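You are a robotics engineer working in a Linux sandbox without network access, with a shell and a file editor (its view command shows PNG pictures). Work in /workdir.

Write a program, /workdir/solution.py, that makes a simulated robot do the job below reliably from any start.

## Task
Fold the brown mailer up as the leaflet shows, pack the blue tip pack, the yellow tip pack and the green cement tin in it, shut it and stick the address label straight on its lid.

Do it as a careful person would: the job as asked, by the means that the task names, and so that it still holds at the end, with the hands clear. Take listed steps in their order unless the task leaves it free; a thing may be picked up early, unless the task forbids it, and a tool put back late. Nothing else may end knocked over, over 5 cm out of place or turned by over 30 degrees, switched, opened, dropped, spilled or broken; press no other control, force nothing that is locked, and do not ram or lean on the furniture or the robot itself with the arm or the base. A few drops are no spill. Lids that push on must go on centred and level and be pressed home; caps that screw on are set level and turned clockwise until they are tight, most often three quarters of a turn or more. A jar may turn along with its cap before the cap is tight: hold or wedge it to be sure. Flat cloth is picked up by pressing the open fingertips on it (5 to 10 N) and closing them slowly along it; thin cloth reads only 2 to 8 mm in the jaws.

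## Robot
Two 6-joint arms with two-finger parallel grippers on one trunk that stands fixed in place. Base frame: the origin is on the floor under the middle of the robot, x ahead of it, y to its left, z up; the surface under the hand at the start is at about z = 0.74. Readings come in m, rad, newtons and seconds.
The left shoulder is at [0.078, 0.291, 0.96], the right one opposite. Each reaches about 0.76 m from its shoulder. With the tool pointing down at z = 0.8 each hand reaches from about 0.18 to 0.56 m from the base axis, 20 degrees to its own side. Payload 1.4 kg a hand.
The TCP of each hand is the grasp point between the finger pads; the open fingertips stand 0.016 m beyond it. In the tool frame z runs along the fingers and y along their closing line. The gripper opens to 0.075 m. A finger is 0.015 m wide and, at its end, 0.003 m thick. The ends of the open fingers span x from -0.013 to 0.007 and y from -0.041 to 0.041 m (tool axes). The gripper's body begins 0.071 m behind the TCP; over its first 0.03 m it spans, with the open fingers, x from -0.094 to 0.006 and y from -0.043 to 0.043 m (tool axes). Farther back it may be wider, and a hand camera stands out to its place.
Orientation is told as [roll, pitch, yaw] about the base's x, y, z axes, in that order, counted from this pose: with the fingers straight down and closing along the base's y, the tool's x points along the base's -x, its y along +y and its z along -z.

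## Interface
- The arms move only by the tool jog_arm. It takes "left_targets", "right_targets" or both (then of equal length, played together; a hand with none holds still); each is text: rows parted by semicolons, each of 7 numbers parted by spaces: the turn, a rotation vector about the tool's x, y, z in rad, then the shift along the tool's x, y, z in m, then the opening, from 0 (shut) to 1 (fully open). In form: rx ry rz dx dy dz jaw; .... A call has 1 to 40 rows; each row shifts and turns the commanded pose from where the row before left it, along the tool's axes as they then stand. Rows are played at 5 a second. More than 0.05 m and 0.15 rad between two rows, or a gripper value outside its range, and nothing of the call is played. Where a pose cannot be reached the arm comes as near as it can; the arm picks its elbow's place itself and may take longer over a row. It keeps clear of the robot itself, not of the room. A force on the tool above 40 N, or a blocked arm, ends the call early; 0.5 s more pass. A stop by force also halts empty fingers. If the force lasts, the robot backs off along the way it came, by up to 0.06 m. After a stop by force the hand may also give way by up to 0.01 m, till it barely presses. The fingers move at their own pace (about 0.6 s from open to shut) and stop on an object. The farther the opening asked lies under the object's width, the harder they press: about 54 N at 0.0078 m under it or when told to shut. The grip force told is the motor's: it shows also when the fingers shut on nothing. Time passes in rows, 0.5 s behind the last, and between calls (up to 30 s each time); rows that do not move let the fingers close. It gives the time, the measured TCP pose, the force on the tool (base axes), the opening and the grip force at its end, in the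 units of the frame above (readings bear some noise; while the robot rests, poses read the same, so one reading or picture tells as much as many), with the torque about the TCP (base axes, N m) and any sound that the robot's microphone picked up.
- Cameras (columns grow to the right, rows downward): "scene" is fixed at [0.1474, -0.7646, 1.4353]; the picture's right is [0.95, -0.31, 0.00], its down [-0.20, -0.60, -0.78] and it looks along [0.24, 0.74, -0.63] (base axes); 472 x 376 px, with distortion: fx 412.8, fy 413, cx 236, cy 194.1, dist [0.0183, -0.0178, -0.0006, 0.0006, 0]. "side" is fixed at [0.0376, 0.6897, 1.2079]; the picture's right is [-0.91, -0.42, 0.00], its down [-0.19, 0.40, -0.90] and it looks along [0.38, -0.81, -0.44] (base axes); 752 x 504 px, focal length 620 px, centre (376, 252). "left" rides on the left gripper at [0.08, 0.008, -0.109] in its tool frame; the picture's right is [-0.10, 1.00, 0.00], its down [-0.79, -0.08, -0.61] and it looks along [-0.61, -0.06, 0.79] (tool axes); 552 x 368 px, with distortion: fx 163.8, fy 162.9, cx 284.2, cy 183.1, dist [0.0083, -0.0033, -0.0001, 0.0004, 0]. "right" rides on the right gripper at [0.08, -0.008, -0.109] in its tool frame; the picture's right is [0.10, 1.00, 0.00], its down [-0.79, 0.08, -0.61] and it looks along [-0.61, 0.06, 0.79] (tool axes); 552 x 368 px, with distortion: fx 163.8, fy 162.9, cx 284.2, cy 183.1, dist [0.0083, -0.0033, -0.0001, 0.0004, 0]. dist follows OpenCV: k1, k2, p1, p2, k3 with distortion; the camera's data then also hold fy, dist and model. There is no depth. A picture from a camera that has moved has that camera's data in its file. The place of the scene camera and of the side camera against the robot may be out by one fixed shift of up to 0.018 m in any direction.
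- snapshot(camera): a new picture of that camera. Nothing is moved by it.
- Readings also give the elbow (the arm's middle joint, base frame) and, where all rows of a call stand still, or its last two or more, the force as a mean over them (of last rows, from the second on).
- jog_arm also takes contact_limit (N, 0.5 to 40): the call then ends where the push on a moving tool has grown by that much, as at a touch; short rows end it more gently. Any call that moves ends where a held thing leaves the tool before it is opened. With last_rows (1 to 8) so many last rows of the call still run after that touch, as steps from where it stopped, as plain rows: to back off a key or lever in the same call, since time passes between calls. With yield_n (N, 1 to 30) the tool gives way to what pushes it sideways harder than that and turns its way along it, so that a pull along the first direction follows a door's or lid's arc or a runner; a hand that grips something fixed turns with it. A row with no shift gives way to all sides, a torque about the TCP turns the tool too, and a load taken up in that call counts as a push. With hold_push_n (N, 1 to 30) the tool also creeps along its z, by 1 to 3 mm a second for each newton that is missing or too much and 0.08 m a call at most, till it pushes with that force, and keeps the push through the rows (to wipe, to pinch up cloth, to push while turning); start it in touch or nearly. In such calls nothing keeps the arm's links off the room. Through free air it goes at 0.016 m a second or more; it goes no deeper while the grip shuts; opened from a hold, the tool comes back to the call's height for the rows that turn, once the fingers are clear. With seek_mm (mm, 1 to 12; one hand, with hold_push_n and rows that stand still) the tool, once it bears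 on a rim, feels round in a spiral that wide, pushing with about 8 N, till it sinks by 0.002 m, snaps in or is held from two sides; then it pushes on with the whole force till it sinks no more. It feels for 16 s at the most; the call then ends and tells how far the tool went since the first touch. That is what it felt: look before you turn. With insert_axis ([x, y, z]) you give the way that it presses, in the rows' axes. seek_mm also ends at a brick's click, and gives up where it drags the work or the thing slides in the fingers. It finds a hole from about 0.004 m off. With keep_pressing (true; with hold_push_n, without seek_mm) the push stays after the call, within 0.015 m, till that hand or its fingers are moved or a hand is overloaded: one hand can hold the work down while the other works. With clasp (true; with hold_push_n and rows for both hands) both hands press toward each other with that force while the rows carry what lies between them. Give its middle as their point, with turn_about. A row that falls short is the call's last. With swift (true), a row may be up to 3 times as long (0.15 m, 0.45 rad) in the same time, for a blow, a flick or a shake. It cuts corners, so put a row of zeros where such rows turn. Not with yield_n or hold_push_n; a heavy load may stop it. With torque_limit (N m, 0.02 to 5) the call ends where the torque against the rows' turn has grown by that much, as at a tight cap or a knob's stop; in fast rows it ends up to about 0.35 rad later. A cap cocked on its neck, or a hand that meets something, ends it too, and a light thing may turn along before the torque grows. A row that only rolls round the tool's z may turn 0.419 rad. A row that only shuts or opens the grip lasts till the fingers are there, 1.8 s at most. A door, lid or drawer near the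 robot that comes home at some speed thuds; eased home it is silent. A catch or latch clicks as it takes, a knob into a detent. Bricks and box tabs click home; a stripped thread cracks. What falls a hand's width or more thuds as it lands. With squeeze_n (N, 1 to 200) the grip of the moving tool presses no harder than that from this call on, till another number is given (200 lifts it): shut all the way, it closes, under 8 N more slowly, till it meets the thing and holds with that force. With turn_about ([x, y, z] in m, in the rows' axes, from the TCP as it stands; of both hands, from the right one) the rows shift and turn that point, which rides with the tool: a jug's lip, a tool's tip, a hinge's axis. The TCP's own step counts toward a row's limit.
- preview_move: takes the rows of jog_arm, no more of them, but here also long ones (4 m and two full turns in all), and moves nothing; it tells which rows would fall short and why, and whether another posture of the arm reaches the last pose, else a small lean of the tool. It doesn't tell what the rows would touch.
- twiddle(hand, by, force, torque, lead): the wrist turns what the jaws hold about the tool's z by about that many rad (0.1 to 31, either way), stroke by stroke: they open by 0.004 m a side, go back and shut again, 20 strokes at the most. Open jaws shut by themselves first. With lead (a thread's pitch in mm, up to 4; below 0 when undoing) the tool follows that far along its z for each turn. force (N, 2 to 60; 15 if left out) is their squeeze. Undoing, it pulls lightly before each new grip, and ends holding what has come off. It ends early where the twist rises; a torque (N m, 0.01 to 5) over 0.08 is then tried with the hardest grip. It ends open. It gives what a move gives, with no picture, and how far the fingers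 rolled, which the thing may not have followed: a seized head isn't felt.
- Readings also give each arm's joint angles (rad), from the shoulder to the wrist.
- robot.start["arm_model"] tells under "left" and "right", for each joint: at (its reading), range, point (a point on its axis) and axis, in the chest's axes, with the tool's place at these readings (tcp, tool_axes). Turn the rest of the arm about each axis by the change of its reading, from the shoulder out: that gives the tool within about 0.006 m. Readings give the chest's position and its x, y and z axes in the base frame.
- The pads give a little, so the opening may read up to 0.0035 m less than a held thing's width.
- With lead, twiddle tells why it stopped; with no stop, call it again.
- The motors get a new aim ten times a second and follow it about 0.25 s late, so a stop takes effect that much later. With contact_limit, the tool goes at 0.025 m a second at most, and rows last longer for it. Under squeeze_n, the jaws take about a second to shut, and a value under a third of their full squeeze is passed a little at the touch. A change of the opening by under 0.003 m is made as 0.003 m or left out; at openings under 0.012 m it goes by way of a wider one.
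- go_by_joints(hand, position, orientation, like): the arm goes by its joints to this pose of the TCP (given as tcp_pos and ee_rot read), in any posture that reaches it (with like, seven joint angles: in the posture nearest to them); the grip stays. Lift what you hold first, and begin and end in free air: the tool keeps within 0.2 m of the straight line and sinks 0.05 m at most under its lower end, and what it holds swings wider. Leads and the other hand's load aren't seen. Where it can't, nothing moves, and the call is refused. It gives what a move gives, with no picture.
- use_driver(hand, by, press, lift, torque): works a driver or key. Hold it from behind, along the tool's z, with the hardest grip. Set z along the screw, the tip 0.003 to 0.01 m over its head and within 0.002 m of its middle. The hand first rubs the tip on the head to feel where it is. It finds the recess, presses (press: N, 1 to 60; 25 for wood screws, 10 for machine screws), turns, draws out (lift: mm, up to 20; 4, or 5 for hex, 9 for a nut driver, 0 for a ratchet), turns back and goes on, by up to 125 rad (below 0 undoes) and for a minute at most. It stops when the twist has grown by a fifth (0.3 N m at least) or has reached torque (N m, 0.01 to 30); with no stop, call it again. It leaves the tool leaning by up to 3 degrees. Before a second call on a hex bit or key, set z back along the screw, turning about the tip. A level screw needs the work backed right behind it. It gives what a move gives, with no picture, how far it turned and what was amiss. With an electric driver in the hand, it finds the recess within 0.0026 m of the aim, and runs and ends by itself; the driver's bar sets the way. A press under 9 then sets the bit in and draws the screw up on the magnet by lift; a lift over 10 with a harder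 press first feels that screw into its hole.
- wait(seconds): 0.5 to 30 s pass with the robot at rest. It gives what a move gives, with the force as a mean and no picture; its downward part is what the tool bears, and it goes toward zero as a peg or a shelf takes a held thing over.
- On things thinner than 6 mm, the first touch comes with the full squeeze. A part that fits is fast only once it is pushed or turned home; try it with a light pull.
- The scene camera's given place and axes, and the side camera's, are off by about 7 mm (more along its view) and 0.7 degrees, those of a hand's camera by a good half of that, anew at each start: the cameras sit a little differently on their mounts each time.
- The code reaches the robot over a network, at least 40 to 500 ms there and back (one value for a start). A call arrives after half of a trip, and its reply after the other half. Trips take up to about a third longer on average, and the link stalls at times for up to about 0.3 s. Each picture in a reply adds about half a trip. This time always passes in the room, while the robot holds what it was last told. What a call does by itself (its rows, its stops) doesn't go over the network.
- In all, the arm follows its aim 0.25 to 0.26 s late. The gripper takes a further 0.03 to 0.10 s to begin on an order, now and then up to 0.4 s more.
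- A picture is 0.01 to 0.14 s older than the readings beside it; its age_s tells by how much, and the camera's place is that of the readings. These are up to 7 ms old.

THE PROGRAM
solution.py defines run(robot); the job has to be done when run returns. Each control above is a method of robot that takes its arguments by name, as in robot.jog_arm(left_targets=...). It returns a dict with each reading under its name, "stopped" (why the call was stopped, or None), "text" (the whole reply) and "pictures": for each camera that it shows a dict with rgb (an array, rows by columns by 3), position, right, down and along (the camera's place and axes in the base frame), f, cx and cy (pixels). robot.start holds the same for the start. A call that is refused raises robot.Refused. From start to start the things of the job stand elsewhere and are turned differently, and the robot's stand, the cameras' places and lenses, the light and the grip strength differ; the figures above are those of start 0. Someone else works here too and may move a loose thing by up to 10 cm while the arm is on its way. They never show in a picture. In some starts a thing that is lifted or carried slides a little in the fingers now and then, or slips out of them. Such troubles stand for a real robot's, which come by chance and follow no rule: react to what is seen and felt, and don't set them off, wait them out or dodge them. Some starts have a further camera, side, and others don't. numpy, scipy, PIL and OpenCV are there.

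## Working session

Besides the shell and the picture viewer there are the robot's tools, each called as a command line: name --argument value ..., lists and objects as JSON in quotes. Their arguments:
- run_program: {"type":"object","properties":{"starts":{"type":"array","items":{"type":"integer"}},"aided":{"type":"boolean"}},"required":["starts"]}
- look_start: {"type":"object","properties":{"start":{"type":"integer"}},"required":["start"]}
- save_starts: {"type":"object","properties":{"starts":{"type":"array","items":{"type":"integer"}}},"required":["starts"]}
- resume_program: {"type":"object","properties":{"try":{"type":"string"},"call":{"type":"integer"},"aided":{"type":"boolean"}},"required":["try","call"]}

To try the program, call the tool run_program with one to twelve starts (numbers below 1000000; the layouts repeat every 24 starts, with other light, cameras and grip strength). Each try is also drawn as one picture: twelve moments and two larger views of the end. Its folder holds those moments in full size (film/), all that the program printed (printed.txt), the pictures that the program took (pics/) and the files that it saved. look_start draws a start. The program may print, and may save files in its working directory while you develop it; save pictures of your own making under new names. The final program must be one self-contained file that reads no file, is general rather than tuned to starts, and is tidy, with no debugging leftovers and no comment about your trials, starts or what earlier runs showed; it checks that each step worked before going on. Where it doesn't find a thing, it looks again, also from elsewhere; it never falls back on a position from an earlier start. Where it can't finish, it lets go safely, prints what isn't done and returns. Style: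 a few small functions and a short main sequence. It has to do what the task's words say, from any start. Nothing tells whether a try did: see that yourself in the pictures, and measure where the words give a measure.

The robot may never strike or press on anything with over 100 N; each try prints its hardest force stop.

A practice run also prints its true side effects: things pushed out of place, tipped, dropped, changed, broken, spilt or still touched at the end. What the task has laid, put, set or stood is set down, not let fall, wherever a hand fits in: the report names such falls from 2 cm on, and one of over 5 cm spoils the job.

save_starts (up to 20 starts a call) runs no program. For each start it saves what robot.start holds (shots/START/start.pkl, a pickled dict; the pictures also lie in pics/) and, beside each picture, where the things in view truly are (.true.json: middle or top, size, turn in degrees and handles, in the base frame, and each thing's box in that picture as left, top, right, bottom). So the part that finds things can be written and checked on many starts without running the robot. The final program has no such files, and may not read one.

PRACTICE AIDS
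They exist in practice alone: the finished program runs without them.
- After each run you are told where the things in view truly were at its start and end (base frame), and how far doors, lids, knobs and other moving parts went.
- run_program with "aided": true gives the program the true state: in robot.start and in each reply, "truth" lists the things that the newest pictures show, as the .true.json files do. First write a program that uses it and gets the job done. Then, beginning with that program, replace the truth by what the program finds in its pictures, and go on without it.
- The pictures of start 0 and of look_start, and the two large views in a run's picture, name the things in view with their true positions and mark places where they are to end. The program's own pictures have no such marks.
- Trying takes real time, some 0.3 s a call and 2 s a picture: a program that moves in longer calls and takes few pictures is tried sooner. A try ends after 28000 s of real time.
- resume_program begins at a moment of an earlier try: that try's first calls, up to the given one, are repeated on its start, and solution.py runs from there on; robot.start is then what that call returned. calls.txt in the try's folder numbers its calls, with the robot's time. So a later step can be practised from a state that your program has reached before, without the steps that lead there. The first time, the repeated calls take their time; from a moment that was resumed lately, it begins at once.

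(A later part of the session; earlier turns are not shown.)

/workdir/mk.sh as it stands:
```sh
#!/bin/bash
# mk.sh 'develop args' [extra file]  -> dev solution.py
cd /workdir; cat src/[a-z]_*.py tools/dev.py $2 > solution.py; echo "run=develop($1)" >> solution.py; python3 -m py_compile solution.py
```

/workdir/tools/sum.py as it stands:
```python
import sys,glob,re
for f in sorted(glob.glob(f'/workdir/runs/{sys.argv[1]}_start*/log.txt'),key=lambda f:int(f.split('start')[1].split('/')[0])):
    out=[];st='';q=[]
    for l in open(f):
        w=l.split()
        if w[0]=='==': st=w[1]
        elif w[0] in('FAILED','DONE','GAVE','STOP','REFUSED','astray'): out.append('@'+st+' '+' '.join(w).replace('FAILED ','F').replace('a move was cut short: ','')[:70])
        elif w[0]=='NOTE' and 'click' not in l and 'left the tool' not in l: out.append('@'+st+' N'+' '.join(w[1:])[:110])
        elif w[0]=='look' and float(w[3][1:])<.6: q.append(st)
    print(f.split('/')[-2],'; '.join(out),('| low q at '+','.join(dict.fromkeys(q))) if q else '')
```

resume_program --try "168_start207" --call 263

```text
start 207: the program ran to its end; ended at 491 s after 32 calls; force stops 0; side effects: parcel is still touched; picture: runs/174_start207/film.png
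truly, at the start (base frame, m): brown mailer middle [0.41, -0.036, 0.741], turned -73.0 degrees; blue tip pack middle [0.408, 0.296, 0.749], turned 3.0 degrees; brown mailer inside top [0.414, -0.034, 0.743], turned -73.0 degrees; yellow tip pack middle [0.469, 0.225, 0.749], turned -2.0 degrees; green cement tin middle [0.579, 0.285, 0.748], turned -112.0 degrees; address label middle [0.278, -0.305, 0.815], turned -68.0 degrees; brown mailer left inner wall middle [0.348, 0.169, 0.741], turned to 0.0 degrees (shut 90.0, open 0.0); brown mailer front wall middle [0.321, -0.062, 0.741], turned to 0.0 degrees (shut 90.0, open 0.0); brown mailer left wall top middle [0.359, 0.132, 0.741], turned to 0.0 degrees (shut 90.0, open 0.0); brown mailer left outer wall middle [0.371, 0.094, 0.741], turned to -0.0 degrees (shut 90.0, open 0.0); brown mailer left front ear middle [0.287, 0.053, 0.741], turned to -0.0 degrees (shut 90.0, open 0.0); brown mailer left back ear middle [0.463, 0.106, 0.741], turned to 0.0 degrees (shut 90.0, open 0.0); brown mailer right front ear middle [0.357, -0.177, 0.741], turned to -0.0 degrees (shut 90.0, open 0.0); brown mailer left lid wing middle [0.553, 0.127, 0.741], turned to 0.0 degrees (shut 90.0, open 0.0); brown mailer right outer wall middle [0.449, -0.165, 0.741], turned to -0.0 degrees (shut 90.0, open 0.0); label feeder middle [0.302, -0.296, 0.777], turned -68.0 degrees
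truly, at the end (base frame, m): brown mailer middle [0.406, 0.053, 0.741], turned -88.0 degrees; blue tip pack middle [0.529, 0.314, 0.749], turned 0.0 degrees; brown mailer inside top [0.41, 0.053, 0.743], turned -88.0 degrees; yellow tip pack middle [0.532, 0.264, 0.749], turned 0.0 degrees; green cement tin middle [0.605, 0.288, 0.749], turned -119.0 degrees; address label middle [0.278, -0.305, 0.815], turned -68.0 degrees; brown mailer right wall top middle [0.412, -0.122, 0.742], turned to -1.6 degrees (shut 90.0, open 0.0); brown mailer right outer wall middle [0.41, -0.082, 0.742], turned to 0.1 degrees (shut 90.0, open 0.0); brown mailer front wall middle [0.339, 0.051, 0.776], turned to 72.6 degrees (shut 90.0, open 0.0); brown mailer right inner wall middle [0.413, -0.159, 0.754], turned to 21.8 degrees (shut 90.0, open 0.0); brown mailer right front ear middle [0.366, -0.047, 0.782], turned to 80.8 degrees (shut 90.0, open 0.0); brown mailer back wall middle [0.499, 0.056, 0.741], turned to -0.0 degrees (shut 90.0, open 0.0); brown mailer left front ear middle [0.359, 0.15, 0.782], turned to 81.1 degrees (shut 90.0, open 0.0); brown mailer right back ear middle [0.501, -0.038, 0.767], turned to 90.9 degrees (shut 90.0, open 0.0); brown mailer left back ear middle [0.494, 0.151, 0.767], turned to 90.3 degrees (shut 90.0, open 0.0); brown mailer left outer wall middle [0.401, 0.188, 0.741], turned to -0.0 degrees (shut 90.0, open 0.0)
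truly, parts that move: brown mailer left inner wall turns from 90 (shut) to 0 (open) degrees: 0 at the start, 0 to 0 on the way, 0 at the end; brown mailer front wall turns from 90 (shut) to 0 (open) degrees: 0 at the start, 0 to 72.6 on the way, 72.6 at the end; brown mailer left wall top turns from 90 (shut) to 0 (open) degrees: 0 at the start, 0 to 0 on the way, 0 at the end; brown mailer left outer wall turns from 90 (shut) to 0 (open) degrees: -0 at the start, -0 to -0 on the way, -0 at the end; brown mailer left front ear turns from 90 (shut) to 0 (open) degrees: -0 at the start, -0 to 81.1 on the way, 81.1 at the end; brown mailer left back ear turns from 90 (shut) to 0 (open) degrees: 0 at the start, 0 to 90.3 on the way, 90.3 at the end; brown mailer right front ear turns from 90 (shut) to 0 (open) degrees: -0 at the start, -0 to 80.8 on the way, 80.8 at the end; brown mailer left lid wing turns from 90 (shut) to 0 (open) degrees: 0 at the start, 0 to 0 on the way, 0 at the end
0 [0.4005, 0.0477, 0.7625] [2.8, 0.1, 22.0] [0.4165, -0.1644, 0.814] None
5 [0.4007, 0.0476, 0.7626] [1.7, 1.0, 21.6] [0.4153, -0.162, 0.8148] None
10 [0.401, 0.0474, 0.7625] [0.8, 0.8, 21.9] [0.413, -0.1617, 0.8141] None
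15 [0.4012, 0.0475, 0.7628] [1.2, -0.3, 21.2] [0.4125, -0.1618, 0.8137] None
```

```bash
cd /workdir && ./mk.sh "stop=6" && tail -1 solution.py
```

```text
run=develop(stop=6)
```

run_program --starts '[204,211,180,207,208,173,177,213]' --aided true

```text
start 204: the program crashed; ended at 258 s after 130 calls; force stops 0; side effects: parcel left side is still touched; picture: runs/175_start204/film.png
truly, at the start (base frame, m): brown mailer middle [0.434, -0.084, 0.741], turned -81.0 degrees; blue tip pack middle [0.406, 0.234, 0.749], turned 107.0 degrees; brown mailer inside top [0.438, -0.083, 0.743], turned -81.0 degrees; yellow tip pack middle [0.589, 0.239, 0.749], turned 104.0 degrees; green cement tin middle [0.497, 0.234, 0.748], turned -135.0 degrees; address label middle [0.57, -0.384, 0.815], turned -115.0 degrees; brown mailer front wall middle [0.342, -0.098, 0.741], turned to -0.0 degrees (shut 90.0, open 0.0); brown mailer right front ear middle [0.362, -0.217, 0.741], turned to -0.0 degrees (shut 90.0, open 0.0); brown mailer right outer wall middle [0.455, -0.217, 0.741], turned to -0.0 degrees (shut 90.0, open 0.0); brown mailer left front ear middle [0.324, 0.021, 0.741], turned to -0.0 degrees (shut 90.0, open 0.0); brown mailer right wall top middle [0.461, -0.256, 0.741], turned to 0.0 degrees (shut 90.0, open 0.0); brown mailer right inner wall middle [0.467, -0.295, 0.741], turned to 0.0 degrees (shut 90.0, open 0.0); brown mailer left outer wall middle [0.412, 0.05, 0.741], turned to -0.0 degrees (shut 90.0, open 0.0); brown mailer back wall middle [0.526, -0.069, 0.741], turned to -0.0 degrees (shut 90.0, open 0.0); brown mailer right back ear middle [0.543, -0.188, 0.741], turned to 0.0 degrees (shut 90.0, open 0.0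); brown mailer left wall top middle [0.406, 0.089, 0.741], turned to 0.0 degrees (shut 90.0, open 0.0)
truly, at the end (base frame, m): brown mailer middle [0.42, -0.077, 0.741], turned -79.0 degrees; blue tip pack middle [0.406, 0.234, 0.749], turned 107.0 degrees; brown mailer inside top [0.424, -0.076, 0.743], turned -79.0 degrees; yellow tip pack middle [0.589, 0.239, 0.749], turned 104.0 degrees; green cement tin middle [0.497, 0.234, 0.748], turned -135.0 degrees; address label middle [0.57, -0.384, 0.815], turned -115.0 degrees; brown mailer left outer wall middle [0.394, 0.056, 0.741], turned to -0.0 degrees (shut 90.0, open 0.0); brown mailer left wall top middle [0.386, 0.095, 0.741], turned to 0.2 degrees (shut 90.0, open 0.0); brown mailer left front ear middle [0.331, 0.028, 0.775], turned to -1.0 degrees (shut 90.0, open 0.0); brown mailer left inner wall middle [0.379, 0.133, 0.742], turned to -0.0 degrees (shut 90.0, open 0.0); brown mailer left back ear middle [0.486, 0.059, 0.742], turned to 0.0 degrees (shut 90.0, open 0.0); brown mailer right front ear middle [0.376, -0.208, 0.775], turned to -3.4 degrees (shut 90.0, open 0.0); brown mailer front wall middle [0.354, -0.09, 0.776], turned to 73.3 degrees (shut 90.0, open 0.0); brown mailer right outer wall middle [0.445, -0.209, 0.742], turned to 0.1 degrees (shut 90.0, open 0.0); brown mailer back wall middle [0.511, -0.059, 0.741], turned to 0.0 degrees (shut 90.0, open 0.0); brown mailer right wall top middle [0.453, -0.249, 0.742], turned to -0.0 degrees (shut 90.0, open 0.0)
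truly, parts that move: brown mailer front wall turns from 90 (shut) to 0 (open) degrees: -0 at the start, -0 to 137.9 on the way, 73.3 at the end; brown mailer right front ear turns from 90 (shut) to 0 (open) degrees: -0 at the start, -6.6 to 58.2 on the way, -3.4 at the end; brown mailer right outer wall turns from 90 (shut) to 0 (open) degrees: -0 at the start, -0 to 0.1 on the way, 0.1 at the end; brown mailer left front ear turns from 90 (shut) to 0 (open) degrees: -0 at the start, -5.5 to -0 on the way, -1 at the end; brown mailer right wall top turns from 90 (shut) to 0 (open) degrees: 0 at the start, 0 to 0 on the way, -0 at the end; brown mailer right inner wall turns from 90 (shut) to 0 (open) degrees: 0 at the start, 0 to 0 on the way, -0 at the end; brown mailer left outer wall turns from 90 (shut) to 0 (open) degrees: -0 at the start, -0 to -0 on the way, -0 at the end; brown mailer back wall turns from 90 (shut) to 0 (open) degrees: -0 at the start, -0 to -0 on the way, 0 at the end
Traceback (most recent call last):
  File "solution.py", line 2462, in run
    fold_up(bot); bot.pack_all(); shut(bot); label(bot); bot.back_off(); say('DONE',bot.last['t'])
    ~~~~~~~^^^^^
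  File "solution.py", line 2297, in fold_up
    bot.persist(partial(bot.turn_front_ear, hand), hand + ' front ear')
    ~~~~~~~~~~~^^^^^^^^^^^^^^^^^^^^^^^^^^^^^^^^^^^^^^^^^^^^^^^^^^^^^^^^
  File "solution.py", line 2393, in persist
    Labeller.persist(s,logged,*a,**{**k,**({'tries':s.tries} if s.tries else {})})
    ~~~~~~~~~~~~~~~~^^^^^^^^^^^^^^^^^^^^^^^^^^^^^^^^^^^^^^^^^^^^^^^^^^^^^^^^^^^^^^
  File "solution.py", line 1225, in persist
    return step()
  File "solution.py", line 2391, in logged
    try: return step()
                ~~~~^^
  File "solution.py", line 1662, in turn_front_ear
    self.approach(hand, astride().by(-at(first).R[:, 2] * .04))
                        ~~~~~~~^^
  File "solution.py", line 1653, in astride
    return at(flip, slant, first).but(p=at(flip, slant, self.angles[ear], 0).p, jaw=.052)
           ~~^^^^^^^^^^^^^^^^^^^^
TypeError: Folder.turn_front_ear.<locals>.at() takes from 3 to 4 positional arguments but 5 were given

start 211: the program crashed; ended at 339 s after 224 calls; force stops 0; side effects: parcel left side is still touched; picture: runs/175_start211/film.png
truly, at the start (base frame, m): brown mailer middle [0.344, -0.01, 0.741], turned -103.0 degrees; blue tip pack middle [0.51, 0.196, 0.749], turned 97.0 degrees; brown mailer inside top [0.348, -0.011, 0.743], turned -103.0 degrees; yellow tip pack middle [0.639, 0.159, 0.749], turned -172.0 degrees; green cement tin middle [0.629, 0.245, 0.748], turned -64.0 degrees; address label middle [0.517, -0.43, 0.815], turned -83.0 degrees; brown mailer right outer wall middle [0.314, -0.142, 0.741], turned to -0.0 degrees (shut 90.0, open 0.0); brown mailer right front ear middle [0.228, -0.107, 0.741], turned to -0.0 degrees (shut 90.0, open 0.0); brown mailer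 right wall top middle [0.305, -0.181, 0.741], turned to 0.0 degrees (shut 90.0, open 0.0); brown mailer right back ear middle [0.407, -0.148, 0.741], turned to 0.0 degrees (shut 90.0, open 0.0); brown mailer front wall middle [0.254, 0.011, 0.741], turned to -0.0 degrees (shut 90.0, open 0.0); brown mailer back wall middle [0.435, -0.031, 0.741], turned to -0.0 degrees (shut 90.0, open 0.0); brown mailer right inner wall middle [0.296, -0.219, 0.741], turned to 0.0 degrees (shut 90.0, open 0.0); brown mailer right lid wing middle [0.498, -0.163, 0.741], turned to 0.0 degrees (shut 90.0, open 0.0); brown mailer lid middle [0.524, -0.052, 0.741], turned to -0.0 degrees (shut 90.0, open 0.0); brown mailer left outer wall middle [0.375, 0.121, 0.741], turned to -0.0 degrees (shut 90.0, open 0.0)
truly, at the end (base frame, m): brown mailer middle [0.407, -0.032, 0.742], turned -87.0 degrees; blue tip pack middle [0.51, 0.196, 0.749], turned 97.0 degrees; brown mailer inside top [0.411, -0.032, 0.743], turned -87.0 degrees; yellow tip pack middle [0.639, 0.172, 0.749], turned 174.0 degrees; green cement tin middle [0.629, 0.245, 0.748], turned -64.0 degrees; address label middle [0.517, -0.43, 0.815], turned -83.0 degrees; brown mailer left outer wall middle [0.399, 0.102, 0.741], turned to -0.0 degrees (shut 90.0, open 0.0); brown mailer left wall top middle [0.397, 0.142, 0.741], turned to 0.2 degrees (shut 90.0, open 0.0); brown mailer right front ear middle [0.346, -0.157, 0.774], turned to -3.9 degrees (shut 90.0, open 0.0); brown mailer left front ear middle [0.332, 0.083, 0.775], turned to -1.2 degrees (shut 90.0, open 0.0); brown mailer right outer wall middle [0.415, -0.167, 0.742], turned to 0.0 degrees (shut 90.0, open 0.0); brown mailer right wall top middle [0.418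, -0.207, 0.742], turned to 0.1 degrees (shut 90.0, open 0.0); brown mailer left inner wall middle [0.394, 0.181, 0.742], turned to -0.0 degrees (shut 90.0, open 0.0); brown mailer left back ear middle [0.491, 0.093, 0.742], turned to 0.2 degrees (shut 90.0, open 0.0); brown mailer right inner wall middle [0.42, -0.246, 0.742], turned to 0.0 degrees (shut 90.0, open 0.0); brown mailer right back ear middle [0.506, -0.147, 0.742], turned to 0.0 degrees (shut 90.0, open 0.0)
truly, parts that move: brown mailer right outer wall turns from 90 (shut) to 0 (open) degrees: -0 at the start, -0 to -0 on the way, 0 at the end; brown mailer right front ear turns from 90 (shut) to 0 (open) degrees: -0 at the start, -9.1 to 54.9 on the way, -3.9 at the end; brown mailer right wall top turns from 90 (shut) to 0 (open) degrees: 0 at the start, 0 to 0.1 on the way, 0.1 at the end; brown mailer right back ear turns from 90 (shut) to 0 (open) degrees: 0 at the start, 0 to 0 on the way, 0 at the end; brown mailer front wall turns from 90 (shut) to 0 (open) degrees: -0 at the start, -0 to 139.2 on the way, 72.6 at the end; brown mailer back wall turns from 90 (shut) to 0 (open) degrees: -0 at the start, -0 to -0 on the way, -0 at the end; brown mailer right inner wall turns from 90 (shut) to 0 (open) degrees: 0 at the start, 0 to 0 on the way, 0 at the end; brown mailer right lid wing turns from 90 (shut) to 0 (open) degrees: 0 at the start, 0 to 0 on the way, 0 at the end
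Trying again, as the right hand missed its grip.
Traceback (most recent call last):
  File "solution.py", line 2462, in run
    fold_up(bot); bot.pack_all(); shut(bot); label(bot); bot.back_off(); say('DONE',bot.last['t'])
    ~~~~~~~^^^^^
  File "solution.py", line 2297, in fold_up
    bot.persist(partial(bot.turn_front_ear, hand), hand + ' front ear')
    ~~~~~~~~~~~^^^^^^^^^^^^^^^^^^^^^^^^^^^^^^^^^^^^^^^^^^^^^^^^^^^^^^^^
  File "solution.py", line 2393, in persist
    Labeller.persist(s,logged,*a,**{**k,**({'tries':s.tries} if s.tries else {})})
    ~~~~~~~~~~~~~~~~^^^^^^^^^^^^^^^^^^^^^^^^^^^^^^^^^^^^^^^^^^^^^^^^^^^^^^^^^^^^^^
  File "solution.py", line 1225, in persist
    return step()
  File "solution.py", line 2391, in logged
    try: return step()
                ~~~~^^
  File "solution.py", line 1662, in turn_front_ear
    self.approach(hand, astride().by(-at(first).R[:, 2] * .04))
                        ~~~~~~~^^
  File "solution.py", line 1653, in astride
    return at(flip, slant, first).but(p=at(flip, slant, self.angles[ear], 0).p, jaw=.052)
           ~~^^^^^^^^^^^^^^^^^^^^
TypeError: Folder.turn_front_ear.<locals>.at() takes from 3 to 4 positional arguments but 5 were given

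start 180: the program crashed; ended at 233 s after 130 calls; force stops 0; side effects: parcel left side is still touched; picture: runs/175_start180/film.png
truly, at the start (base frame, m): brown mailer middle [0.434, -0.084, 0.741], turned -81.0 degrees; blue tip pack middle [0.406, 0.233, 0.749], turned 107.0 degrees; brown mailer inside top [0.437, -0.083, 0.743], turned -81.0 degrees; yellow tip pack middle [0.589, 0.238, 0.749], turned 104.0 degrees; green cement tin middle [0.498, 0.234, 0.748], turned -135.0 degrees; address label middle [0.57, -0.384, 0.815], turned -115.0 degrees; brown mailer right front ear middle [0.362, -0.217, 0.741], turned to -0.0 degrees (shut 90.0, open 0.0); brown mailer front wall middle [0.342, -0.098, 0.741], turned to -0.0 degrees (shut 90.0, open 0.0); brown mailer right outer wall middle [0.455, -0.217, 0.741], turned to -0.0 degrees (shut 90.0, open 0.0); brown mailer right wall top middle [0.461, -0.257, 0.741], turned to 0.0 degrees (shut 90.0, open 0.0); brown mailer right inner wall middle [0.467, -0.295, 0.741], turned to 0.0 degrees (shut 90.0, open 0.0); brown mailer right back ear middle [0.543, -0.188, 0.741], turned to 0.0 degrees (shut 90.0, open 0.0); brown mailer back wall middle [0.526, -0.069, 0.741], turned to -0.0 degrees (shut 90.0, open 0.0); brown mailer left front ear middle [0.324, 0.02, 0.741], turned to -0.0 degrees (shut 90.0, open 0.0); brown mailer left outer wall middle [0.412, 0.049, 0.741], turned to -0.0 degrees (shut 90.0, open 0.0); brown mailer right lid wing middle [0.633, -0.168, 0.741], turned to 0.0 degrees (shut 90.0, open 0.0)
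truly, at the end (base frame, m): brown mailer middle [0.435, -0.091, 0.742], turned -84.0 degrees; blue tip pack middle [0.406, 0.233, 0.749], turned 107.0 degrees; brown mailer inside top [0.439, -0.09, 0.743], turned -84.0 degrees; yellow tip pack middle [0.589, 0.238, 0.749], turned 104.0 degrees; green cement tin middle [0.498, 0.234, 0.748], turned -135.0 degrees; address label middle [0.57, -0.384, 0.815], turned -115.0 degrees; brown mailer left outer wall middle [0.42, 0.044, 0.741], turned to -0.0 degrees (shut 90.0, open 0.0); brown mailer left wall top middle [0.416, 0.083, 0.741], turned to 0.2 degrees (shut 90.0, open 0.0); brown mailer left front ear middle [0.355, 0.022, 0.775], turned to -1.1 degrees (shut 90.0, open 0.0); brown mailer left inner wall middle [0.412, 0.122, 0.742], turned to -0.0 degrees (shut 90.0, open 0.0); brown mailer right front ear middle [0.38, -0.217, 0.774], turned to -3.4 degrees (shut 90.0, open 0.0); brown mailer left back ear middle [0.513, 0.039, 0.742], turned to 0.1 degrees (shut 90.0, open 0.0); brown mailer front wall middle [0.368, -0.098, 0.776], turned to 72.2 degrees (shut 90.0, open 0.0); brown mailer right outer wall middle [0.449, -0.225, 0.742], turned to -0.0 degrees (shut 90.0, open 0.0); brown mailer back wall middle [0.528, -0.081, 0.742], turned to 0.0 degrees (shut 90.0, open 0.0); brown mailer right wall top middle [0.454, -0.264, 0.742], turned to 0.0 degrees (shut 90.0, open 0.0)
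truly, parts that move: brown mailer right front ear turns from 90 (shut) to 0 (open) degrees: -0 at the start, -6.1 to 53.8 on the way, -3.4 at the end; brown mailer front wall turns from 90 (shut) to 0 (open) degrees: -0 at the start, -0 to 137.9 on the way, 72.2 at the end; brown mailer right outer wall turns from 90 (shut) to 0 (open) degrees: -0 at the start, -0 to -0 on the way, -0 at the end; brown mailer right wall top turns from 90 (shut) to 0 (open) degrees: 0 at the start, 0 to 0 on the way, 0 at the end; brown mailer right inner wall turns from 90 (shut) to 0 (open) degrees: 0 at the start, 0 to 0 on the way, -0 at the end; brown mailer right back ear turns from 90 (shut) to 0 (open) degrees: 0 at the start, 0 to 0 on the way, 0 at the end; brown mailer back wall turns from 90 (shut) to 0 (open) degrees: -0 at the start, -0 to -0 on the way, 0 at the end; brown mailer left front ear turns from 90 (shut) to 0 (open) degrees: -0 at the start, -5.3 to -0 on the way, -1.1 at the end
Traceback (most recent call last):
  File "solution.py", line 2462, in run
    fold_up(bot); bot.pack_all(); shut(bot); label(bot); bot.back_off(); say('DONE',bot.last['t'])
    ~~~~~~~^^^^^
  File "solution.py", line 2297, in fold_up
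    bot.persist(partial(bot.turn_front_ear, hand), hand + ' front ear')
    ~~~~~~~~~~~^^^^^^^^^^^^^^^^^^^^^^^^^^^^^^^^^^^^^^^^^^^^^^^^^^^^^^^^
  File "solution.py", line 2393, in persist
    Labeller.persist(s,logged,*a,**{**k,**({'tries':s.tries} if s.tries else {})})
    ~~~~~~~~~~~~~~~~^^^^^^^^^^^^^^^^^^^^^^^^^^^^^^^^^^^^^^^^^^^^^^^^^^^^^^^^^^^^^^
  File "solution.py", line 1225, in persist
    return step()
  File "solution.py", line 2391, in logged
    try: return step()
                ~~~~^^
  File "solution.py", line 1662, in turn_front_ear
    self.approach(hand, astride().by(-at(first).R[:, 2] * .04))
                        ~~~~~~~^^
  File "solution.py", line 1653, in astride
    return at(flip, slant, first).but(p=at(flip, slant, self.angles[ear], 0).p, jaw=.052)
           ~~^^^^^^^^^^^^^^^^^^^^
TypeError: Folder.turn_front_ear.<locals>.at() takes from 3 to 4 positional arguments but 5 were given

start 207: the program crashed; ended at 233 s after 159 calls; force stops 0; side effects: parcel left side is still touched; picture: runs/175_start207/film.png
truly, at the start (base frame, m): brown mailer middle [0.41, -0.036, 0.741], turned -73.0 degrees; blue tip pack middle [0.408, 0.296, 0.749], turned 3.0 degrees; brown mailer inside top [0.414, -0.034, 0.743], turned -73.0 degrees; yellow tip pack middle [0.469, 0.225, 0.749], turned -2.0 degrees; green cement tin middle [0.579, 0.285, 0.748], turned -112.0 degrees; address label middle [0.278, -0.305, 0.815], turned -68.0 degrees; brown mailer left inner wall middle [0.348, 0.169, 0.741], turned to 0.0 degrees (shut 90.0, open 0.0); brown mailer front wall middle [0.321, -0.062, 0.741], turned to 0.0 degrees (shut 90.0, open 0.0); brown mailer left wall top middle [0.359, 0.132, 0.741], turned to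 0.0 degrees (shut 90.0, open 0.0); brown mailer left outer wall middle [0.371, 0.094, 0.741], turned to -0.0 degrees (shut 90.0, open 0.0); brown mailer left front ear middle [0.287, 0.053, 0.741], turned to -0.0 degrees (shut 90.0, open 0.0); brown mailer left back ear middle [0.463, 0.106, 0.741], turned to 0.0 degrees (shut 90.0, open 0.0); brown mailer right front ear middle [0.357, -0.177, 0.741], turned to -0.0 degrees (shut 90.0, open 0.0); brown mailer left lid wing middle [0.553, 0.127, 0.741], turned to 0.0 degrees (shut 90.0, open 0.0); brown mailer right outer wall middle [0.449, -0.165, 0.741], turned to -0.0 degrees (shut 90.0, open 0.0); label feeder middle [0.302, -0.296, 0.777], turned -68.0 degrees
truly, at the end (base frame, m): brown mailer middle [0.405, 0.055, 0.742], turned -89.0 degrees; blue tip pack middle [0.53, 0.332, 0.749], turned -2.0 degrees; brown mailer inside top [0.409, 0.055, 0.743], turned -89.0 degrees; yellow tip pack middle [0.519, 0.282, 0.749], turned -2.0 degrees; green cement tin middle [0.594, 0.285, 0.749], turned -112.0 degrees; address label middle [0.278, -0.305, 0.815], turned -68.0 degrees; brown mailer left outer wall middle [0.402, 0.19, 0.741], turned to -0.0 degrees (shut 90.0, open 0.0); brown mailer left wall top middle [0.401, 0.23, 0.741], turned to 0.2 degrees (shut 90.0, open 0.0); brown mailer left front ear middle [0.335, 0.174, 0.775], turned to -1.1 degrees (shut 90.0, open 0.0); brown mailer left inner wall middle [0.4, 0.269, 0.742], turned to 0.0 degrees (shut 90.0, open 0.0); brown mailer right front ear middle [0.34, -0.066, 0.775], turned to -3.3 degrees (shut 90.0, open 0.0); brown mailer left back ear middle [0.494, 0.178, 0.742], turned to 0.1 degrees (shut 90.0, open 0.0); brown mailer front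 wall middle [0.338, 0.054, 0.776], turned to 72.8 degrees (shut 90.0, open 0.0); brown mailer right outer wall middle [0.409, -0.08, 0.742], turned to -0.0 degrees (shut 90.0, open 0.0); brown mailer back wall middle [0.499, 0.058, 0.742], turned to 0.0 degrees (shut 90.0, open 0.0); brown mailer right wall top middle [0.41, -0.119, 0.742], turned to 0.1 degrees (shut 90.0, open 0.0)
truly, parts that move: brown mailer left inner wall turns from 90 (shut) to 0 (open) degrees: 0 at the start, 0 to 0 on the way, 0 at the end; brown mailer front wall turns from 90 (shut) to 0 (open) degrees: 0 at the start, 0 to 138.7 on the way, 72.8 at the end; brown mailer left wall top turns from 90 (shut) to 0 (open) degrees: 0 at the start, 0 to 0.2 on the way, 0.2 at the end; brown mailer left outer wall turns from 90 (shut) to 0 (open) degrees: -0 at the start, -0 to 0.1 on the way, -0 at the end; brown mailer left front ear turns from 90 (shut) to 0 (open) degrees: -0 at the start, -6.7 to 0.1 on the way, -1.1 at the end; brown mailer left back ear turns from 90 (shut) to 0 (open) degrees: 0 at the start, 0 to 0.1 on the way, 0.1 at the end; brown mailer right front ear turns from 90 (shut) to 0 (open) degrees: -0 at the start, -7.8 to 56.7 on the way, -3.3 at the end; brown mailer left lid wing turns from 90 (shut) to 0 (open) degrees: 0 at the start, 0 to 0.1 on the way, 0.1 at the end
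Traceback (most recent call last):
  File "solution.py", line 2462, in run
    fold_up(bot); bot.pack_all(); shut(bot); label(bot); bot.back_off(); say('DONE',bot.last['t'])
    ~~~~~~~^^^^^
  File "solution.py", line 2297, in fold_up
    bot.persist(partial(bot.turn_front_ear, hand), hand + ' front ear')
    ~~~~~~~~~~~^^^^^^^^^^^^^^^^^^^^^^^^^^^^^^^^^^^^^^^^^^^^^^^^^^^^^^^^
  File "solution.py", line 2393, in persist
    Labeller.persist(s,logged,*a,**{**k,**({'tries':s.tries} if s.tries else {})})
    ~~~~~~~~~~~~~~~~^^^^^^^^^^^^^^^^^^^^^^^^^^^^^^^^^^^^^^^^^^^^^^^^^^^^^^^^^^^^^^
  File "solution.py", line 1225, in persist
    return step()
  File "solution.py", line 2391, in logged
    try: return step()
                ~~~~^^
  File "solution.py", line 1662, in turn_front_ear
    self.approach(hand, astride().by(-at(first).R[:, 2] * .04))
                        ~~~~~~~^^
  File "solution.py", line 1653, in astride
    return at(flip, slant, first).but(p=at(flip, slant, self.angles[ear], 0).p, jaw=.052)
           ~~^^^^^^^^^^^^^^^^^^^^
TypeError: Folder.turn_front_ear.<locals>.at() takes from 3 to 4 positional arguments but 5 were given

start 208: the program crashed; ended at 332 s after 158 calls; force stops 0; side effects: parcel left side is still touched; picture: runs/175_start208/film.png
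truly, at the start (base frame, m): brown mailer middle [0.345, 0.038, 0.741], turned -104.0 degrees; blue tip pack middle [0.487, 0.39, 0.749], turned 175.0 degrees; brown mailer inside top [0.349, 0.037, 0.743], turned -104.0 degrees; yellow tip pack middle [0.534, 0.247, 0.749], turned 47.0 degrees; green cement tin middle [0.646, 0.288, 0.748], turned 135.0 degrees; address label middle [0.391, -0.274, 0.815], turned -78.0 degrees; brown mailer right front ear middle [0.227, -0.056, 0.741], turned to -0.0 degrees (shut 90.0, open 0.0); brown mailer right outer wall middle [0.312, -0.093, 0.741], turned to -0.0 degrees (shut 90.0, open 0.0); brown mailer left front ear middle [0.286, 0.177, 0.741], turned to -0.0 degrees (shut 90.0, open 0.0); brown mailer left wall top middle [0.388, 0.207, 0.741], turned to 0.0 degrees (shut 90.0, open 0.0); brown mailer right wall top middle [0.302, -0.132, 0.741], turned to 0.0 degrees (shut 90.0, open 0.0); brown mailer left inner wall middle [0.398, 0.245, 0.741], turned to 0.0 degrees (shut 90.0, open 0.0); brown mailer left outer wall middle [0.378, 0.169, 0.741], turned to -0.0 degrees (shut 90.0, open 0.0); brown mailer front wall middle [0.255, 0.061, 0.741], turned to -0.0 degrees (shut 90.0, open 0.0); brown mailer right inner wall middle [0.292, -0.17, 0.741], turned to 0.0 degrees (shut 90.0, open 0.0); brown mailer right back ear middle [0.404, -0.101, 0.741], turned to 0.0 degrees (shut 90.0, open 0.0)
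truly, at the end (base frame, m): brown mailer middle [0.392, 0.106, 0.741], turned -90.0 degrees; blue tip pack middle [0.487, 0.39, 0.749], turned 175.0 degrees; brown mailer inside top [0.396, 0.106, 0.743], turned -90.0 degrees; yellow tip pack middle [0.551, 0.307, 0.749], turned 48.0 degrees; green cement tin middle [0.646, 0.288, 0.748], turned 135.0 degrees; address label middle [0.391, -0.274, 0.815], turned -78.0 degrees; brown mailer left outer wall middle [0.393, 0.241, 0.741], turned to -0.0 degrees (shut 90.0, open 0.0); brown mailer left wall top middle [0.393, 0.281, 0.741], turned to 0.2 degrees (shut 90.0, open 0.0); brown mailer left front ear middle [0.327, 0.226, 0.775], turned to -1.1 degrees (shut 90.0, open 0.0); brown mailer left inner wall middle [0.394, 0.32, 0.742], turned to -0.0 degrees (shut 90.0, open 0.0); brown mailer right front ear middle [0.324, -0.014, 0.775], turned to -3.6 degrees (shut 90.0, open 0.0); brown mailer left back ear middle [0.485, 0.226, 0.742], turned to 0.0 degrees (shut 90.0, open 0.0); brown mailer front wall middle [0.326, 0.106, 0.776], turned to 74.2 degrees (shut 90.0, open 0.0); brown mailer right outer wall middle [0.392, -0.029, 0.742], turned to -0.0 degrees (shut 90.0, open 0.0); brown mailer back wall middle [0.486, 0.105, 0.742], turned to -0.0 degrees (shut 90.0, open 0.0); brown mailer right wall top middle [0.391, -0.069, 0.742], turned to 0.1 degrees (shut 90.0, open 0.0)
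truly, parts that move: brown mailer right front ear turns from 90 (shut) to 0 (open) degrees: -0 at the start, -5.8 to 62.1 on the way, -3.6 at the end; brown mailer right outer wall turns from 90 (shut) to 0 (open) degrees: -0 at the start, -0 to -0 on the way, -0 at the end; brown mailer left front ear turns from 90 (shut) to 0 (open) degrees: -0 at the start, -5 to -0 on the way, -1.1 at the end; brown mailer left wall top turns from 90 (shut) to 0 (open) degrees: 0 at the start, 0 to 0.2 on the way, 0.2 at the end; brown mailer right wall top turns from 90 (shut) to 0 (open) degrees: 0 at the start, 0 to 0.1 on the way, 0.1 at the end; brown mailer left inner wall turns from 90 (shut) to 0 (open) degrees: 0 at the start, 0 to 0 on the way, -0 at the end; brown mailer left outer wall turns from 90 (shut) to 0 (open) degrees: -0 at the start, -0 to -0 on the way, -0 at the end; brown mailer front wall turns from 90 (shut) to 0 (open) degrees: -0 at the start, -0 to 137.8 on the way, 74.2 at the end
Traceback (most recent call last):
  File "solution.py", line 2462, in run
    fold_up(bot); bot.pack_all(); shut(bot); label(bot); bot.back_off(); say('DONE',bot.last['t'])
    ~~~~~~~^^^^^
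  File "solution.py", line 2297, in fold_up
    bot.persist(partial(bot.turn_front_ear, hand), hand + ' front ear')
    ~~~~~~~~~~~^^^^^^^^^^^^^^^^^^^^^^^^^^^^^^^^^^^^^^^^^^^^^^^^^^^^^^^^
  File "solution.py", line 2393, in persist
    Labeller.persist(s,logged,*a,**{**k,**({'tries':s.tries} if s.tries else {})})
    ~~~~~~~~~~~~~~~~^^^^^^^^^^^^^^^^^^^^^^^^^^^^^^^^^^^^^^^^^^^^^^^^^^^^^^^^^^^^^^
  File "solution.py", line 1225, in persist
    return step()
  File "solution.py", line 2391, in logged
    try: return step()
                ~~~~^^
  File "solution.py", line 1662, in turn_front_ear
    self.approach(hand, astride().by(-at(first).R[:, 2] * .04))
                        ~~~~~~~^^
  File "solution.py", line 1653, in astride
    return at(flip, slant, first).but(p=at(flip, slant, self.angles[ear], 0).p, jaw=.052)
           ~~^^^^^^^^^^^^^^^^^^^^
TypeError: Folder.turn_front_ear.<locals>.at() takes from 3 to 4 positional arguments but 5 were given

start 173: the program crashed; ended at 338 s after 195 calls; force stops 0; side effects: parcel left side is still touched; picture: runs/175_start173/film.png
truly, at the start (base frame, m): brown mailer middle [0.422, -0.038, 0.741], turned -154.0 degrees; blue tip pack middle [0.289, 0.188, 0.749], turned -139.0 degrees; brown mailer inside top [0.424, -0.041, 0.743], turned -154.0 degrees; yellow tip pack middle [0.422, 0.225, 0.749], turned -107.0 degrees; green cement tin middle [0.513, 0.22, 0.748], turned -75.0 degrees; address label middle [0.27, -0.394, 0.815], turned -78.0 degrees; label feeder middle [0.296, -0.389, 0.777], turned -78.0 degrees; brown mailer front wall middle [0.381, 0.046, 0.741], turned to 0.0 degrees (shut 90.0, open 0.0); brown mailer left front ear middle [0.49, 0.097, 0.741],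 turned to -0.0 degrees (shut 90.0, open 0.0); white dye bottle middle [0.285, -0.63, 0.782], turned -90.0 degrees; brown mailer right front ear middle [0.274, -0.008, 0.741], turned to -0.0 degrees (shut 90.0, open 0.0); dauber brush middle [0.395, -0.63, 0.778], turned 90.0 degrees; brown mailer left outer wall middle [0.543, 0.021, 0.741], turned to -0.0 degrees (shut 90.0, open 0.0); brown mailer right lid wing middle [0.399, -0.253, 0.741], turned to 0.0 degrees (shut 90.0, open 0.0); brown mailer left wall top middle [0.579, 0.039, 0.741], turned to 0.0 degrees (shut 90.0, open 0.0); brown mailer right outer wall middle [0.3, -0.097, 0.741], turned to -0.0 degrees (shut 90.0, open 0.0)
truly, at the end (base frame, m): brown mailer middle [0.403, -0.014, 0.742], turned -91.0 degrees; blue tip pack middle [0.246, 0.194, 0.749], turned -110.0 degrees; brown mailer inside top [0.407, -0.014, 0.743], turned -91.0 degrees; yellow tip pack middle [0.309, 0.222, 0.749], turned -107.0 degrees; green cement tin middle [0.513, 0.22, 0.748], turned -75.0 degrees; address label middle [0.27, -0.394, 0.815], turned -78.0 degrees; brown mailer left outer wall middle [0.406, 0.121, 0.741], turned to -0.0 degrees (shut 90.0, open 0.0); brown mailer left wall top middle [0.407, 0.16, 0.741], turned to 0.2 degrees (shut 90.0, open 0.0); brown mailer left front ear middle [0.339, 0.107, 0.775], turned to -1.0 degrees (shut 90.0, open 0.0); brown mailer left inner wall middle [0.408, 0.2, 0.742], turned to 0.0 degrees (shut 90.0, open 0.0); brown mailer right front ear middle [0.333, -0.133, 0.775], turned to -3.2 degrees (shut 90.0, open 0.0); brown mailer left back ear middle [0.497, 0.104, 0.742], turned to 0.0 degrees (shut 90.0, open 0.0); brown mailer front wall middle [0.336,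 -0.013, 0.776], turned to 73.5 degrees (shut 90.0, open 0.0); brown mailer right outer wall middle [0.4, -0.149, 0.742], turned to -0.0 degrees (shut 90.0, open 0.0); brown mailer back wall middle [0.496, -0.017, 0.742], turned to -0.0 degrees (shut 90.0, open 0.0); brown mailer right wall top middle [0.399, -0.189, 0.742], turned to 0.2 degrees (shut 90.0, open 0.0)
truly, parts that move: brown mailer front wall turns from 90 (shut) to 0 (open) degrees: 0 at the start, 0 to 139.8 on the way, 73.5 at the end; brown mailer left front ear turns from 90 (shut) to 0 (open) degrees: -0 at the start, -9 to -0 on the way, -1 at the end; brown mailer right front ear turns from 90 (shut) to 0 (open) degrees: -0 at the start, -10.5 to 55.4 on the way, -3.2 at the end; brown mailer left outer wall turns from 90 (shut) to 0 (open) degrees: -0 at the start, -0 to -0 on the way, -0 at the end; brown mailer right lid wing turns from 90 (shut) to 0 (open) degrees: 0 at the start, 0 to 0 on the way, -0 at the end; brown mailer left wall top turns from 90 (shut) to 0 (open) degrees: 0 at the start, 0 to 0.2 on the way, 0.2 at the end; brown mailer right outer wall turns from 90 (shut) to 0 (open) degrees: -0 at the start, -0 to -0 on the way, -0 at the end; brown mailer right back ear turns from 90 (shut) to 0 (open) degrees: 0 at the start, 0 to 0 on the way, 0 at the end
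Traceback (most recent call last):
  File "solution.py", line 2462, in run
    fold_up(bot); bot.pack_all(); shut(bot); label(bot); bot.back_off(); say('DONE',bot.last['t'])
    ~~~~~~~^^^^^
  File "solution.py", line 2297, in fold_up
    bot.persist(partial(bot.turn_front_ear, hand), hand + ' front ear')
    ~~~~~~~~~~~^^^^^^^^^^^^^^^^^^^^^^^^^^^^^^^^^^^^^^^^^^^^^^^^^^^^^^^^
  File "solution.py", line 2393, in persist
    Labeller.persist(s,logged,*a,**{**k,**({'tries':s.tries} if s.tries else {})})
    ~~~~~~~~~~~~~~~~^^^^^^^^^^^^^^^^^^^^^^^^^^^^^^^^^^^^^^^^^^^^^^^^^^^^^^^^^^^^^^
  File "solution.py", line 1225, in persist
    return step()
  File "solution.py", line 2391, in logged
    try: return step()
                ~~~~^^
  File "solution.py", line 1662, in turn_front_ear
    self.approach(hand, astride().by(-at(first).R[:, 2] * .04))
                        ~~~~~~~^^
  File "solution.py", line 1653, in astride
    return at(flip, slant, first).but(p=at(flip, slant, self.angles[ear], 0).p, jaw=.052)
           ~~^^^^^^^^^^^^^^^^^^^^
TypeError: Folder.turn_front_ear.<locals>.at() takes from 3 to 4 positional arguments but 5 were given

start 177: the program crashed; ended at 212 s after 139 calls; force stops 0; side effects: parcel left side is still touched; picture: runs/175_start177/film.png
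truly, at the start (base frame, m): brown mailer middle [0.449, -0.139, 0.741], turned -83.0 degrees; blue tip pack middle [0.392, 0.171, 0.749], turned 68.0 degrees; brown mailer inside top [0.453, -0.139, 0.743], turned -83.0 degrees; yellow tip pack middle [0.672, 0.168, 0.749], turned 11.0 degrees; green cement tin middle [0.545, 0.124, 0.748], turned -38.0 degrees; address label middle [0.582, -0.43, 0.815], turned -115.0 degrees; brown mailer front wall middle [0.358, -0.151, 0.741], turned to -0.0 degrees (shut 90.0, open 0.0); brown mailer right front ear middle [0.374, -0.27, 0.741], turned to -0.0 degrees (shut 90.0, open 0.0); brown mailer right outer wall middle [0.467, -0.273, 0.741], turned to -0.0 degrees (shut 90.0, open 0.0); brown mailer left front ear middle [0.343, -0.031, 0.741], turned to -0.0 degrees (shut 90.0, open 0.0); brown mailer right wall top middle [0.472, -0.313, 0.741], turned to 0.0 degrees (shut 90.0, open 0.0); brown mailer right inner wall middle [0.476, -0.351, 0.741], turned to 0.0 degrees (shut 90.0, open 0.0); brown mailer back wall middle [0.542, -0.127, 0.741], turned to -0.0 degrees (shut 90.0, open 0.0); brown mailer left outer wall middle [0.432, -0.005, 0.741], turned to -0.0 degrees (shut 90.0, open 0.0); brown mailer right back ear middle [0.556, -0.247, 0.741], turned to 0.0 degrees (shut 90.0, open 0.0); brown mailer left wall top middle [0.427, 0.034, 0.741], turned to 0.0 degrees (shut 90.0, open 0.0)
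truly, at the end (base frame, m): brown mailer middle [0.465, -0.119, 0.741], turned -86.0 degrees; blue tip pack middle [0.391, 0.171, 0.749], turned 66.0 degrees; brown mailer inside top [0.469, -0.119, 0.743], turned -86.0 degrees; yellow tip pack middle [0.672, 0.168, 0.749], turned 11.0 degrees; green cement tin middle [0.545, 0.124, 0.748], turned -38.0 degrees; address label middle [0.582, -0.43, 0.815], turned -115.0 degrees; brown mailer left outer wall middle [0.456, 0.016, 0.741], turned to -0.0 degrees (shut 90.0, open 0.0); brown mailer left wall top middle [0.454, 0.056, 0.741], turned to 0.2 degrees (shut 90.0, open 0.0); brown mailer left front ear middle [0.389, -0.003, 0.775], turned to -1.3 degrees (shut 90.0, open 0.0); brown mailer left inner wall middle [0.451, 0.095, 0.742], turned to -0.0 degrees (shut 90.0, open 0.0); brown mailer front wall middle [0.397, -0.123, 0.776], turned to 71.8 degrees (shut 90.0, open 0.0); brown mailer left back ear middle [0.549, 0.007, 0.742], turned to 0.0 degrees (shut 90.0, open 0.0); brown mailer right front ear middle [0.403, -0.243, 0.774], turned to -3.3 degrees (shut 90.0, open 0.0); brown mailer back wall middle [0.558, -0.113, 0.741], turned to -0.0 degrees (shut 90.0, open 0.0); brown mailer right outer wall middle [0.473, -0.254, 0.742], turned to -0.0 degrees (shut 90.0, open 0.0); brown mailer left lid wing middle [0.641, 0.007, 0.742], turned to 0.0 degrees (shut 90.0, open 0.0)
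truly, parts that move: brown mailer front wall turns from 90 (shut) to 0 (open) degrees: -0 at the start, -0 to 137.5 on the way, 71.8 at the end; brown mailer right front ear turns from 90 (shut) to 0 (open) degrees: -0 at the start, -5 to 52.5 on the way, -3.3 at the end; brown mailer right outer wall turns from 90 (shut) to 0 (open) degrees: -0 at the start, -0 to -0 on the way, -0 at the end; brown mailer left front ear turns from 90 (shut) to 0 (open) degrees: -0 at the start, -4.3 to -0 on the way, -1.3 at the end; brown mailer right wall top turns from 90 (shut) to 0 (open) degrees: 0 at the start, 0 to 0.1 on the way, 0.1 at the end; brown mailer right inner wall turns from 90 (shut) to 0 (open) degrees: 0 at the start, 0 to 0 on the way, 0 at the end; brown mailer back wall turns from 90 (shut) to 0 (open) degrees: -0 at the start, -0 to -0 on the way, -0 at the end; brown mailer left outer wall turns from 90 (shut) to 0 (open) degrees: -0 at the start, -0 to -0 on the way, -0 at the end
Traceback (most recent call last):
  File "solution.py", line 2462, in run
    fold_up(bot); bot.pack_all(); shut(bot); label(bot); bot.back_off(); say('DONE',bot.last['t'])
    ~~~~~~~^^^^^
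  File "solution.py", line 2297, in fold_up
    bot.persist(partial(bot.turn_front_ear, hand), hand + ' front ear')
    ~~~~~~~~~~~^^^^^^^^^^^^^^^^^^^^^^^^^^^^^^^^^^^^^^^^^^^^^^^^^^^^^^^^
  File "solution.py", line 2393, in persist
    Labeller.persist(s,logged,*a,**{**k,**({'tries':s.tries} if s.tries else {})})
    ~~~~~~~~~~~~~~~~^^^^^^^^^^^^^^^^^^^^^^^^^^^^^^^^^^^^^^^^^^^^^^^^^^^^^^^^^^^^^^
  File "solution.py", line 1225, in persist
    return step()
  File "solution.py", line 2391, in logged
    try: return step()
                ~~~~^^
  File "solution.py", line 1662, in turn_front_ear
    self.approach(hand, astride().by(-at(first).R[:, 2] * .04))
                        ~~~~~~~^^
  File "solution.py", line 1653, in astride
    return at(flip, slant, first).but(p=at(flip, slant, self.angles[ear], 0).p, jaw=.052)
           ~~^^^^^^^^^^^^^^^^^^^^
TypeError: Folder.turn_front_ear.<locals>.at() takes from 3 to 4 positional arguments but 5 were given

start 213: the program crashed; ended at 241 s after 148 calls; force stops 0; side effects: parcel left side is still touched; picture: runs/175_start213/film.png
truly, at the start (base frame, m): brown mailer middle [0.286, 0.049, 0.741], turned -82.0 degrees; blue tip pack middle [0.415, 0.284, 0.749], turned 114.0 degrees; brown mailer inside top [0.29, 0.049, 0.743], turned -82.0 degrees; yellow tip pack middle [0.572, 0.223, 0.749], turned 4.0 degrees; green cement tin middle [0.549, 0.308, 0.748], turned -20.0 degrees; address label middle [0.267, -0.391, 0.815], turned -87.0 degrees; brown mailer right outer wall middle [0.305, -0.085, 0.741], turned to -0.0 degrees (shut 90.0, open 0.0); brown mailer right front ear middle [0.212, -0.082, 0.741], turned to -0.0 degrees (shut 90.0, open 0.0); brown mailer right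 wall top middle [0.31, -0.124, 0.741], turned to 0.0 degrees (shut 90.0, open 0.0); brown mailer front wall middle [0.195, 0.036, 0.741], turned to -0.0 degrees (shut 90.0, open 0.0); brown mailer right back ear middle [0.393, -0.058, 0.741], turned to 0.0 degrees (shut 90.0, open 0.0); brown mailer right inner wall middle [0.315, -0.163, 0.741], turned to 0.0 degrees (shut 90.0, open 0.0); brown mailer back wall middle [0.379, 0.061, 0.741], turned to -0.0 degrees (shut 90.0, open 0.0); brown mailer right lid wing middle [0.484, -0.039, 0.741], turned to 0.0 degrees (shut 90.0, open 0.0); brown mailer left front ear middle [0.18, 0.156, 0.741], turned to -0.0 degrees (shut 90.0, open 0.0); brown mailer left outer wall middle [0.268, 0.183, 0.741], turned to -0.0 degrees (shut 90.0, open 0.0)
truly, at the end (base frame, m): brown mailer middle [0.388, -0.02, 0.742], turned -82.0 degrees; blue tip pack middle [0.415, 0.284, 0.749], turned 114.0 degrees; brown mailer inside top [0.392, -0.019, 0.743], turned -82.0 degrees; yellow tip pack middle [0.572, 0.223, 0.749], turned 4.0 degrees; green cement tin middle [0.549, 0.308, 0.748], turned -20.0 degrees; address label middle [0.267, -0.391, 0.815], turned -87.0 degrees; brown mailer left outer wall middle [0.37, 0.114, 0.741], turned to -0.0 degrees (shut 90.0, open 0.0); brown mailer left wall top middle [0.365, 0.153, 0.741], turned to 0.2 degrees (shut 90.0, open 0.0); brown mailer left front ear middle [0.305, 0.09, 0.775], turned to -1.1 degrees (shut 90.0, open 0.0); brown mailer left inner wall middle [0.359, 0.192, 0.742], turned to 0.1 degrees (shut 90.0, open 0.0); brown mailer left back ear middle [0.463, 0.111, 0.742], turned to 0.1 degrees (shut 90.0, open 0.0); brown mailer right front ear middle [0.336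, -0.148, 0.774], turned to -3.2 degrees (shut 90.0, open 0.0); brown mailer front wall middle [0.321, -0.029, 0.776], turned to 72.0 degrees (shut 90.0, open 0.0); brown mailer right outer wall middle [0.406, -0.154, 0.742], turned to -0.0 degrees (shut 90.0, open 0.0); brown mailer back wall middle [0.48, -0.008, 0.742], turned to 0.0 degrees (shut 90.0, open 0.0); brown mailer right wall top middle [0.412, -0.193, 0.742], turned to 0.1 degrees (shut 90.0, open 0.0)
truly, parts that move: brown mailer right outer wall turns from 90 (shut) to 0 (open) degrees: -0 at the start, -0 to -0 on the way, -0 at the end; brown mailer right front ear turns from 90 (shut) to 0 (open) degrees: -0 at the start, -7.2 to 54.1 on the way, -3.2 at the end; brown mailer right wall top turns from 90 (shut) to 0 (open) degrees: 0 at the start, 0 to 0.1 on the way, 0.1 at the end; brown mailer front wall turns from 90 (shut) to 0 (open) degrees: -0 at the start, -0 to 138.5 on the way, 72 at the end; brown mailer right back ear turns from 90 (shut) to 0 (open) degrees: 0 at the start, 0 to 0 on the way, 0 at the end; brown mailer right inner wall turns from 90 (shut) to 0 (open) degrees: 0 at the start, 0 to 0 on the way, 0 at the end; brown mailer back wall turns from 90 (shut) to 0 (open) degrees: -0 at the start, -0 to -0 on the way, 0 at the end; brown mailer right lid wing turns from 90 (shut) to 0 (open) degrees: 0 at the start, 0 to 0 on the way, 0 at the end
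Traceback (most recent call last):
  File "solution.py", line 2462, in run
    fold_up(bot); bot.pack_all(); shut(bot); label(bot); bot.back_off(); say('DONE',bot.last['t'])
    ~~~~~~~^^^^^
  File "solution.py", line 2297, in fold_up
    bot.persist(partial(bot.turn_front_ear, hand), hand + ' front ear')
    ~~~~~~~~~~~^^^^^^^^^^^^^^^^^^^^^^^^^^^^^^^^^^^^^^^^^^^^^^^^^^^^^^^^
  File "solution.py", line 2393, in persist
    Labeller.persist(s,logged,*a,**{**k,**({'tries':s.tries} if s.tries else {})})
    ~~~~~~~~~~~~~~~~^^^^^^^^^^^^^^^^^^^^^^^^^^^^^^^^^^^^^^^^^^^^^^^^^^^^^^^^^^^^^^
  File "solution.py", line 1225, in persist
    return step()
  File "solution.py", line 2391, in logged
    try: return step()
                ~~~~^^
  File "solution.py", line 1662, in turn_front_ear
    self.approach(hand, astride().by(-at(first).R[:, 2] * .04))
                        ~~~~~~~^^
  File "solution.py", line 1653, in astride
    return at(flip, slant, first).but(p=at(flip, slant, self.angles[ear], 0).p, jaw=.052)
           ~~^^^^^^^^^^^^^^^^^^^^
TypeError: Folder.turn_front_ear.<locals>.at() takes from 3 to 4 positional arguments but 5 were given
```

```bash
cd /workdir && cp bak/168/final_solution.py solution.py; python3 tools/sum.py 175; for s in 204 211 180 207 208 173 177 213; do echo "-- $s"; sed -n '/== 5/,$p' runs/175_start$s/log.txt | grep "pair\|pinch\|turned\|FAILED" | cut -c1-110; done
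```

```text
175_start173  
175_start177  
175_start180  
175_start204  
175_start207  
175_start208 @4 astray 116 l [-49 -17 48] d[1 -2 0] F[-1 0 3] w30.0 
175_start211 @4 F114 the right hand missed its grip; @4 astray 117 l [-72 17 51] d[3 9 -5] F[-1 -1 1] w39.6 
175_start213  
-- 204
  pair 9 60 0.59 [72 83 39 121] 1.06 [27 80 45 99] [50]
-- 211
  pair 1 7 0.64 [23 148 41 29] 1.06 [30 102 20 155] [140]
  pair 9 75 0.43 [72 65 39 168] 1.12 [27 83 29 62] [45]
-- 180
  pair 9 51 0.55 [70 86 39 118] 0.51 [19 163 42 91] [64]
-- 207
  pair 10 91 0.28 [72 59 39 60] 0.39 [26 167 29 53] [68]
-- 208
  pair 11 93 0.26 [74 55 39 113] 0.82 [26 112 18 95] [54]
-- 173
  pair 12 90 0.30 [69 75 35 79] 0.98 [25 164 23 62] [42]
-- 177
  pair 9 38 0.75 [71 121 39 119] 0.43 [24 217 26 42] [66]
-- 213
  pair 9 81 0.42 [70 57 39 78] 1.02 [28 75 25 80] [51]
```

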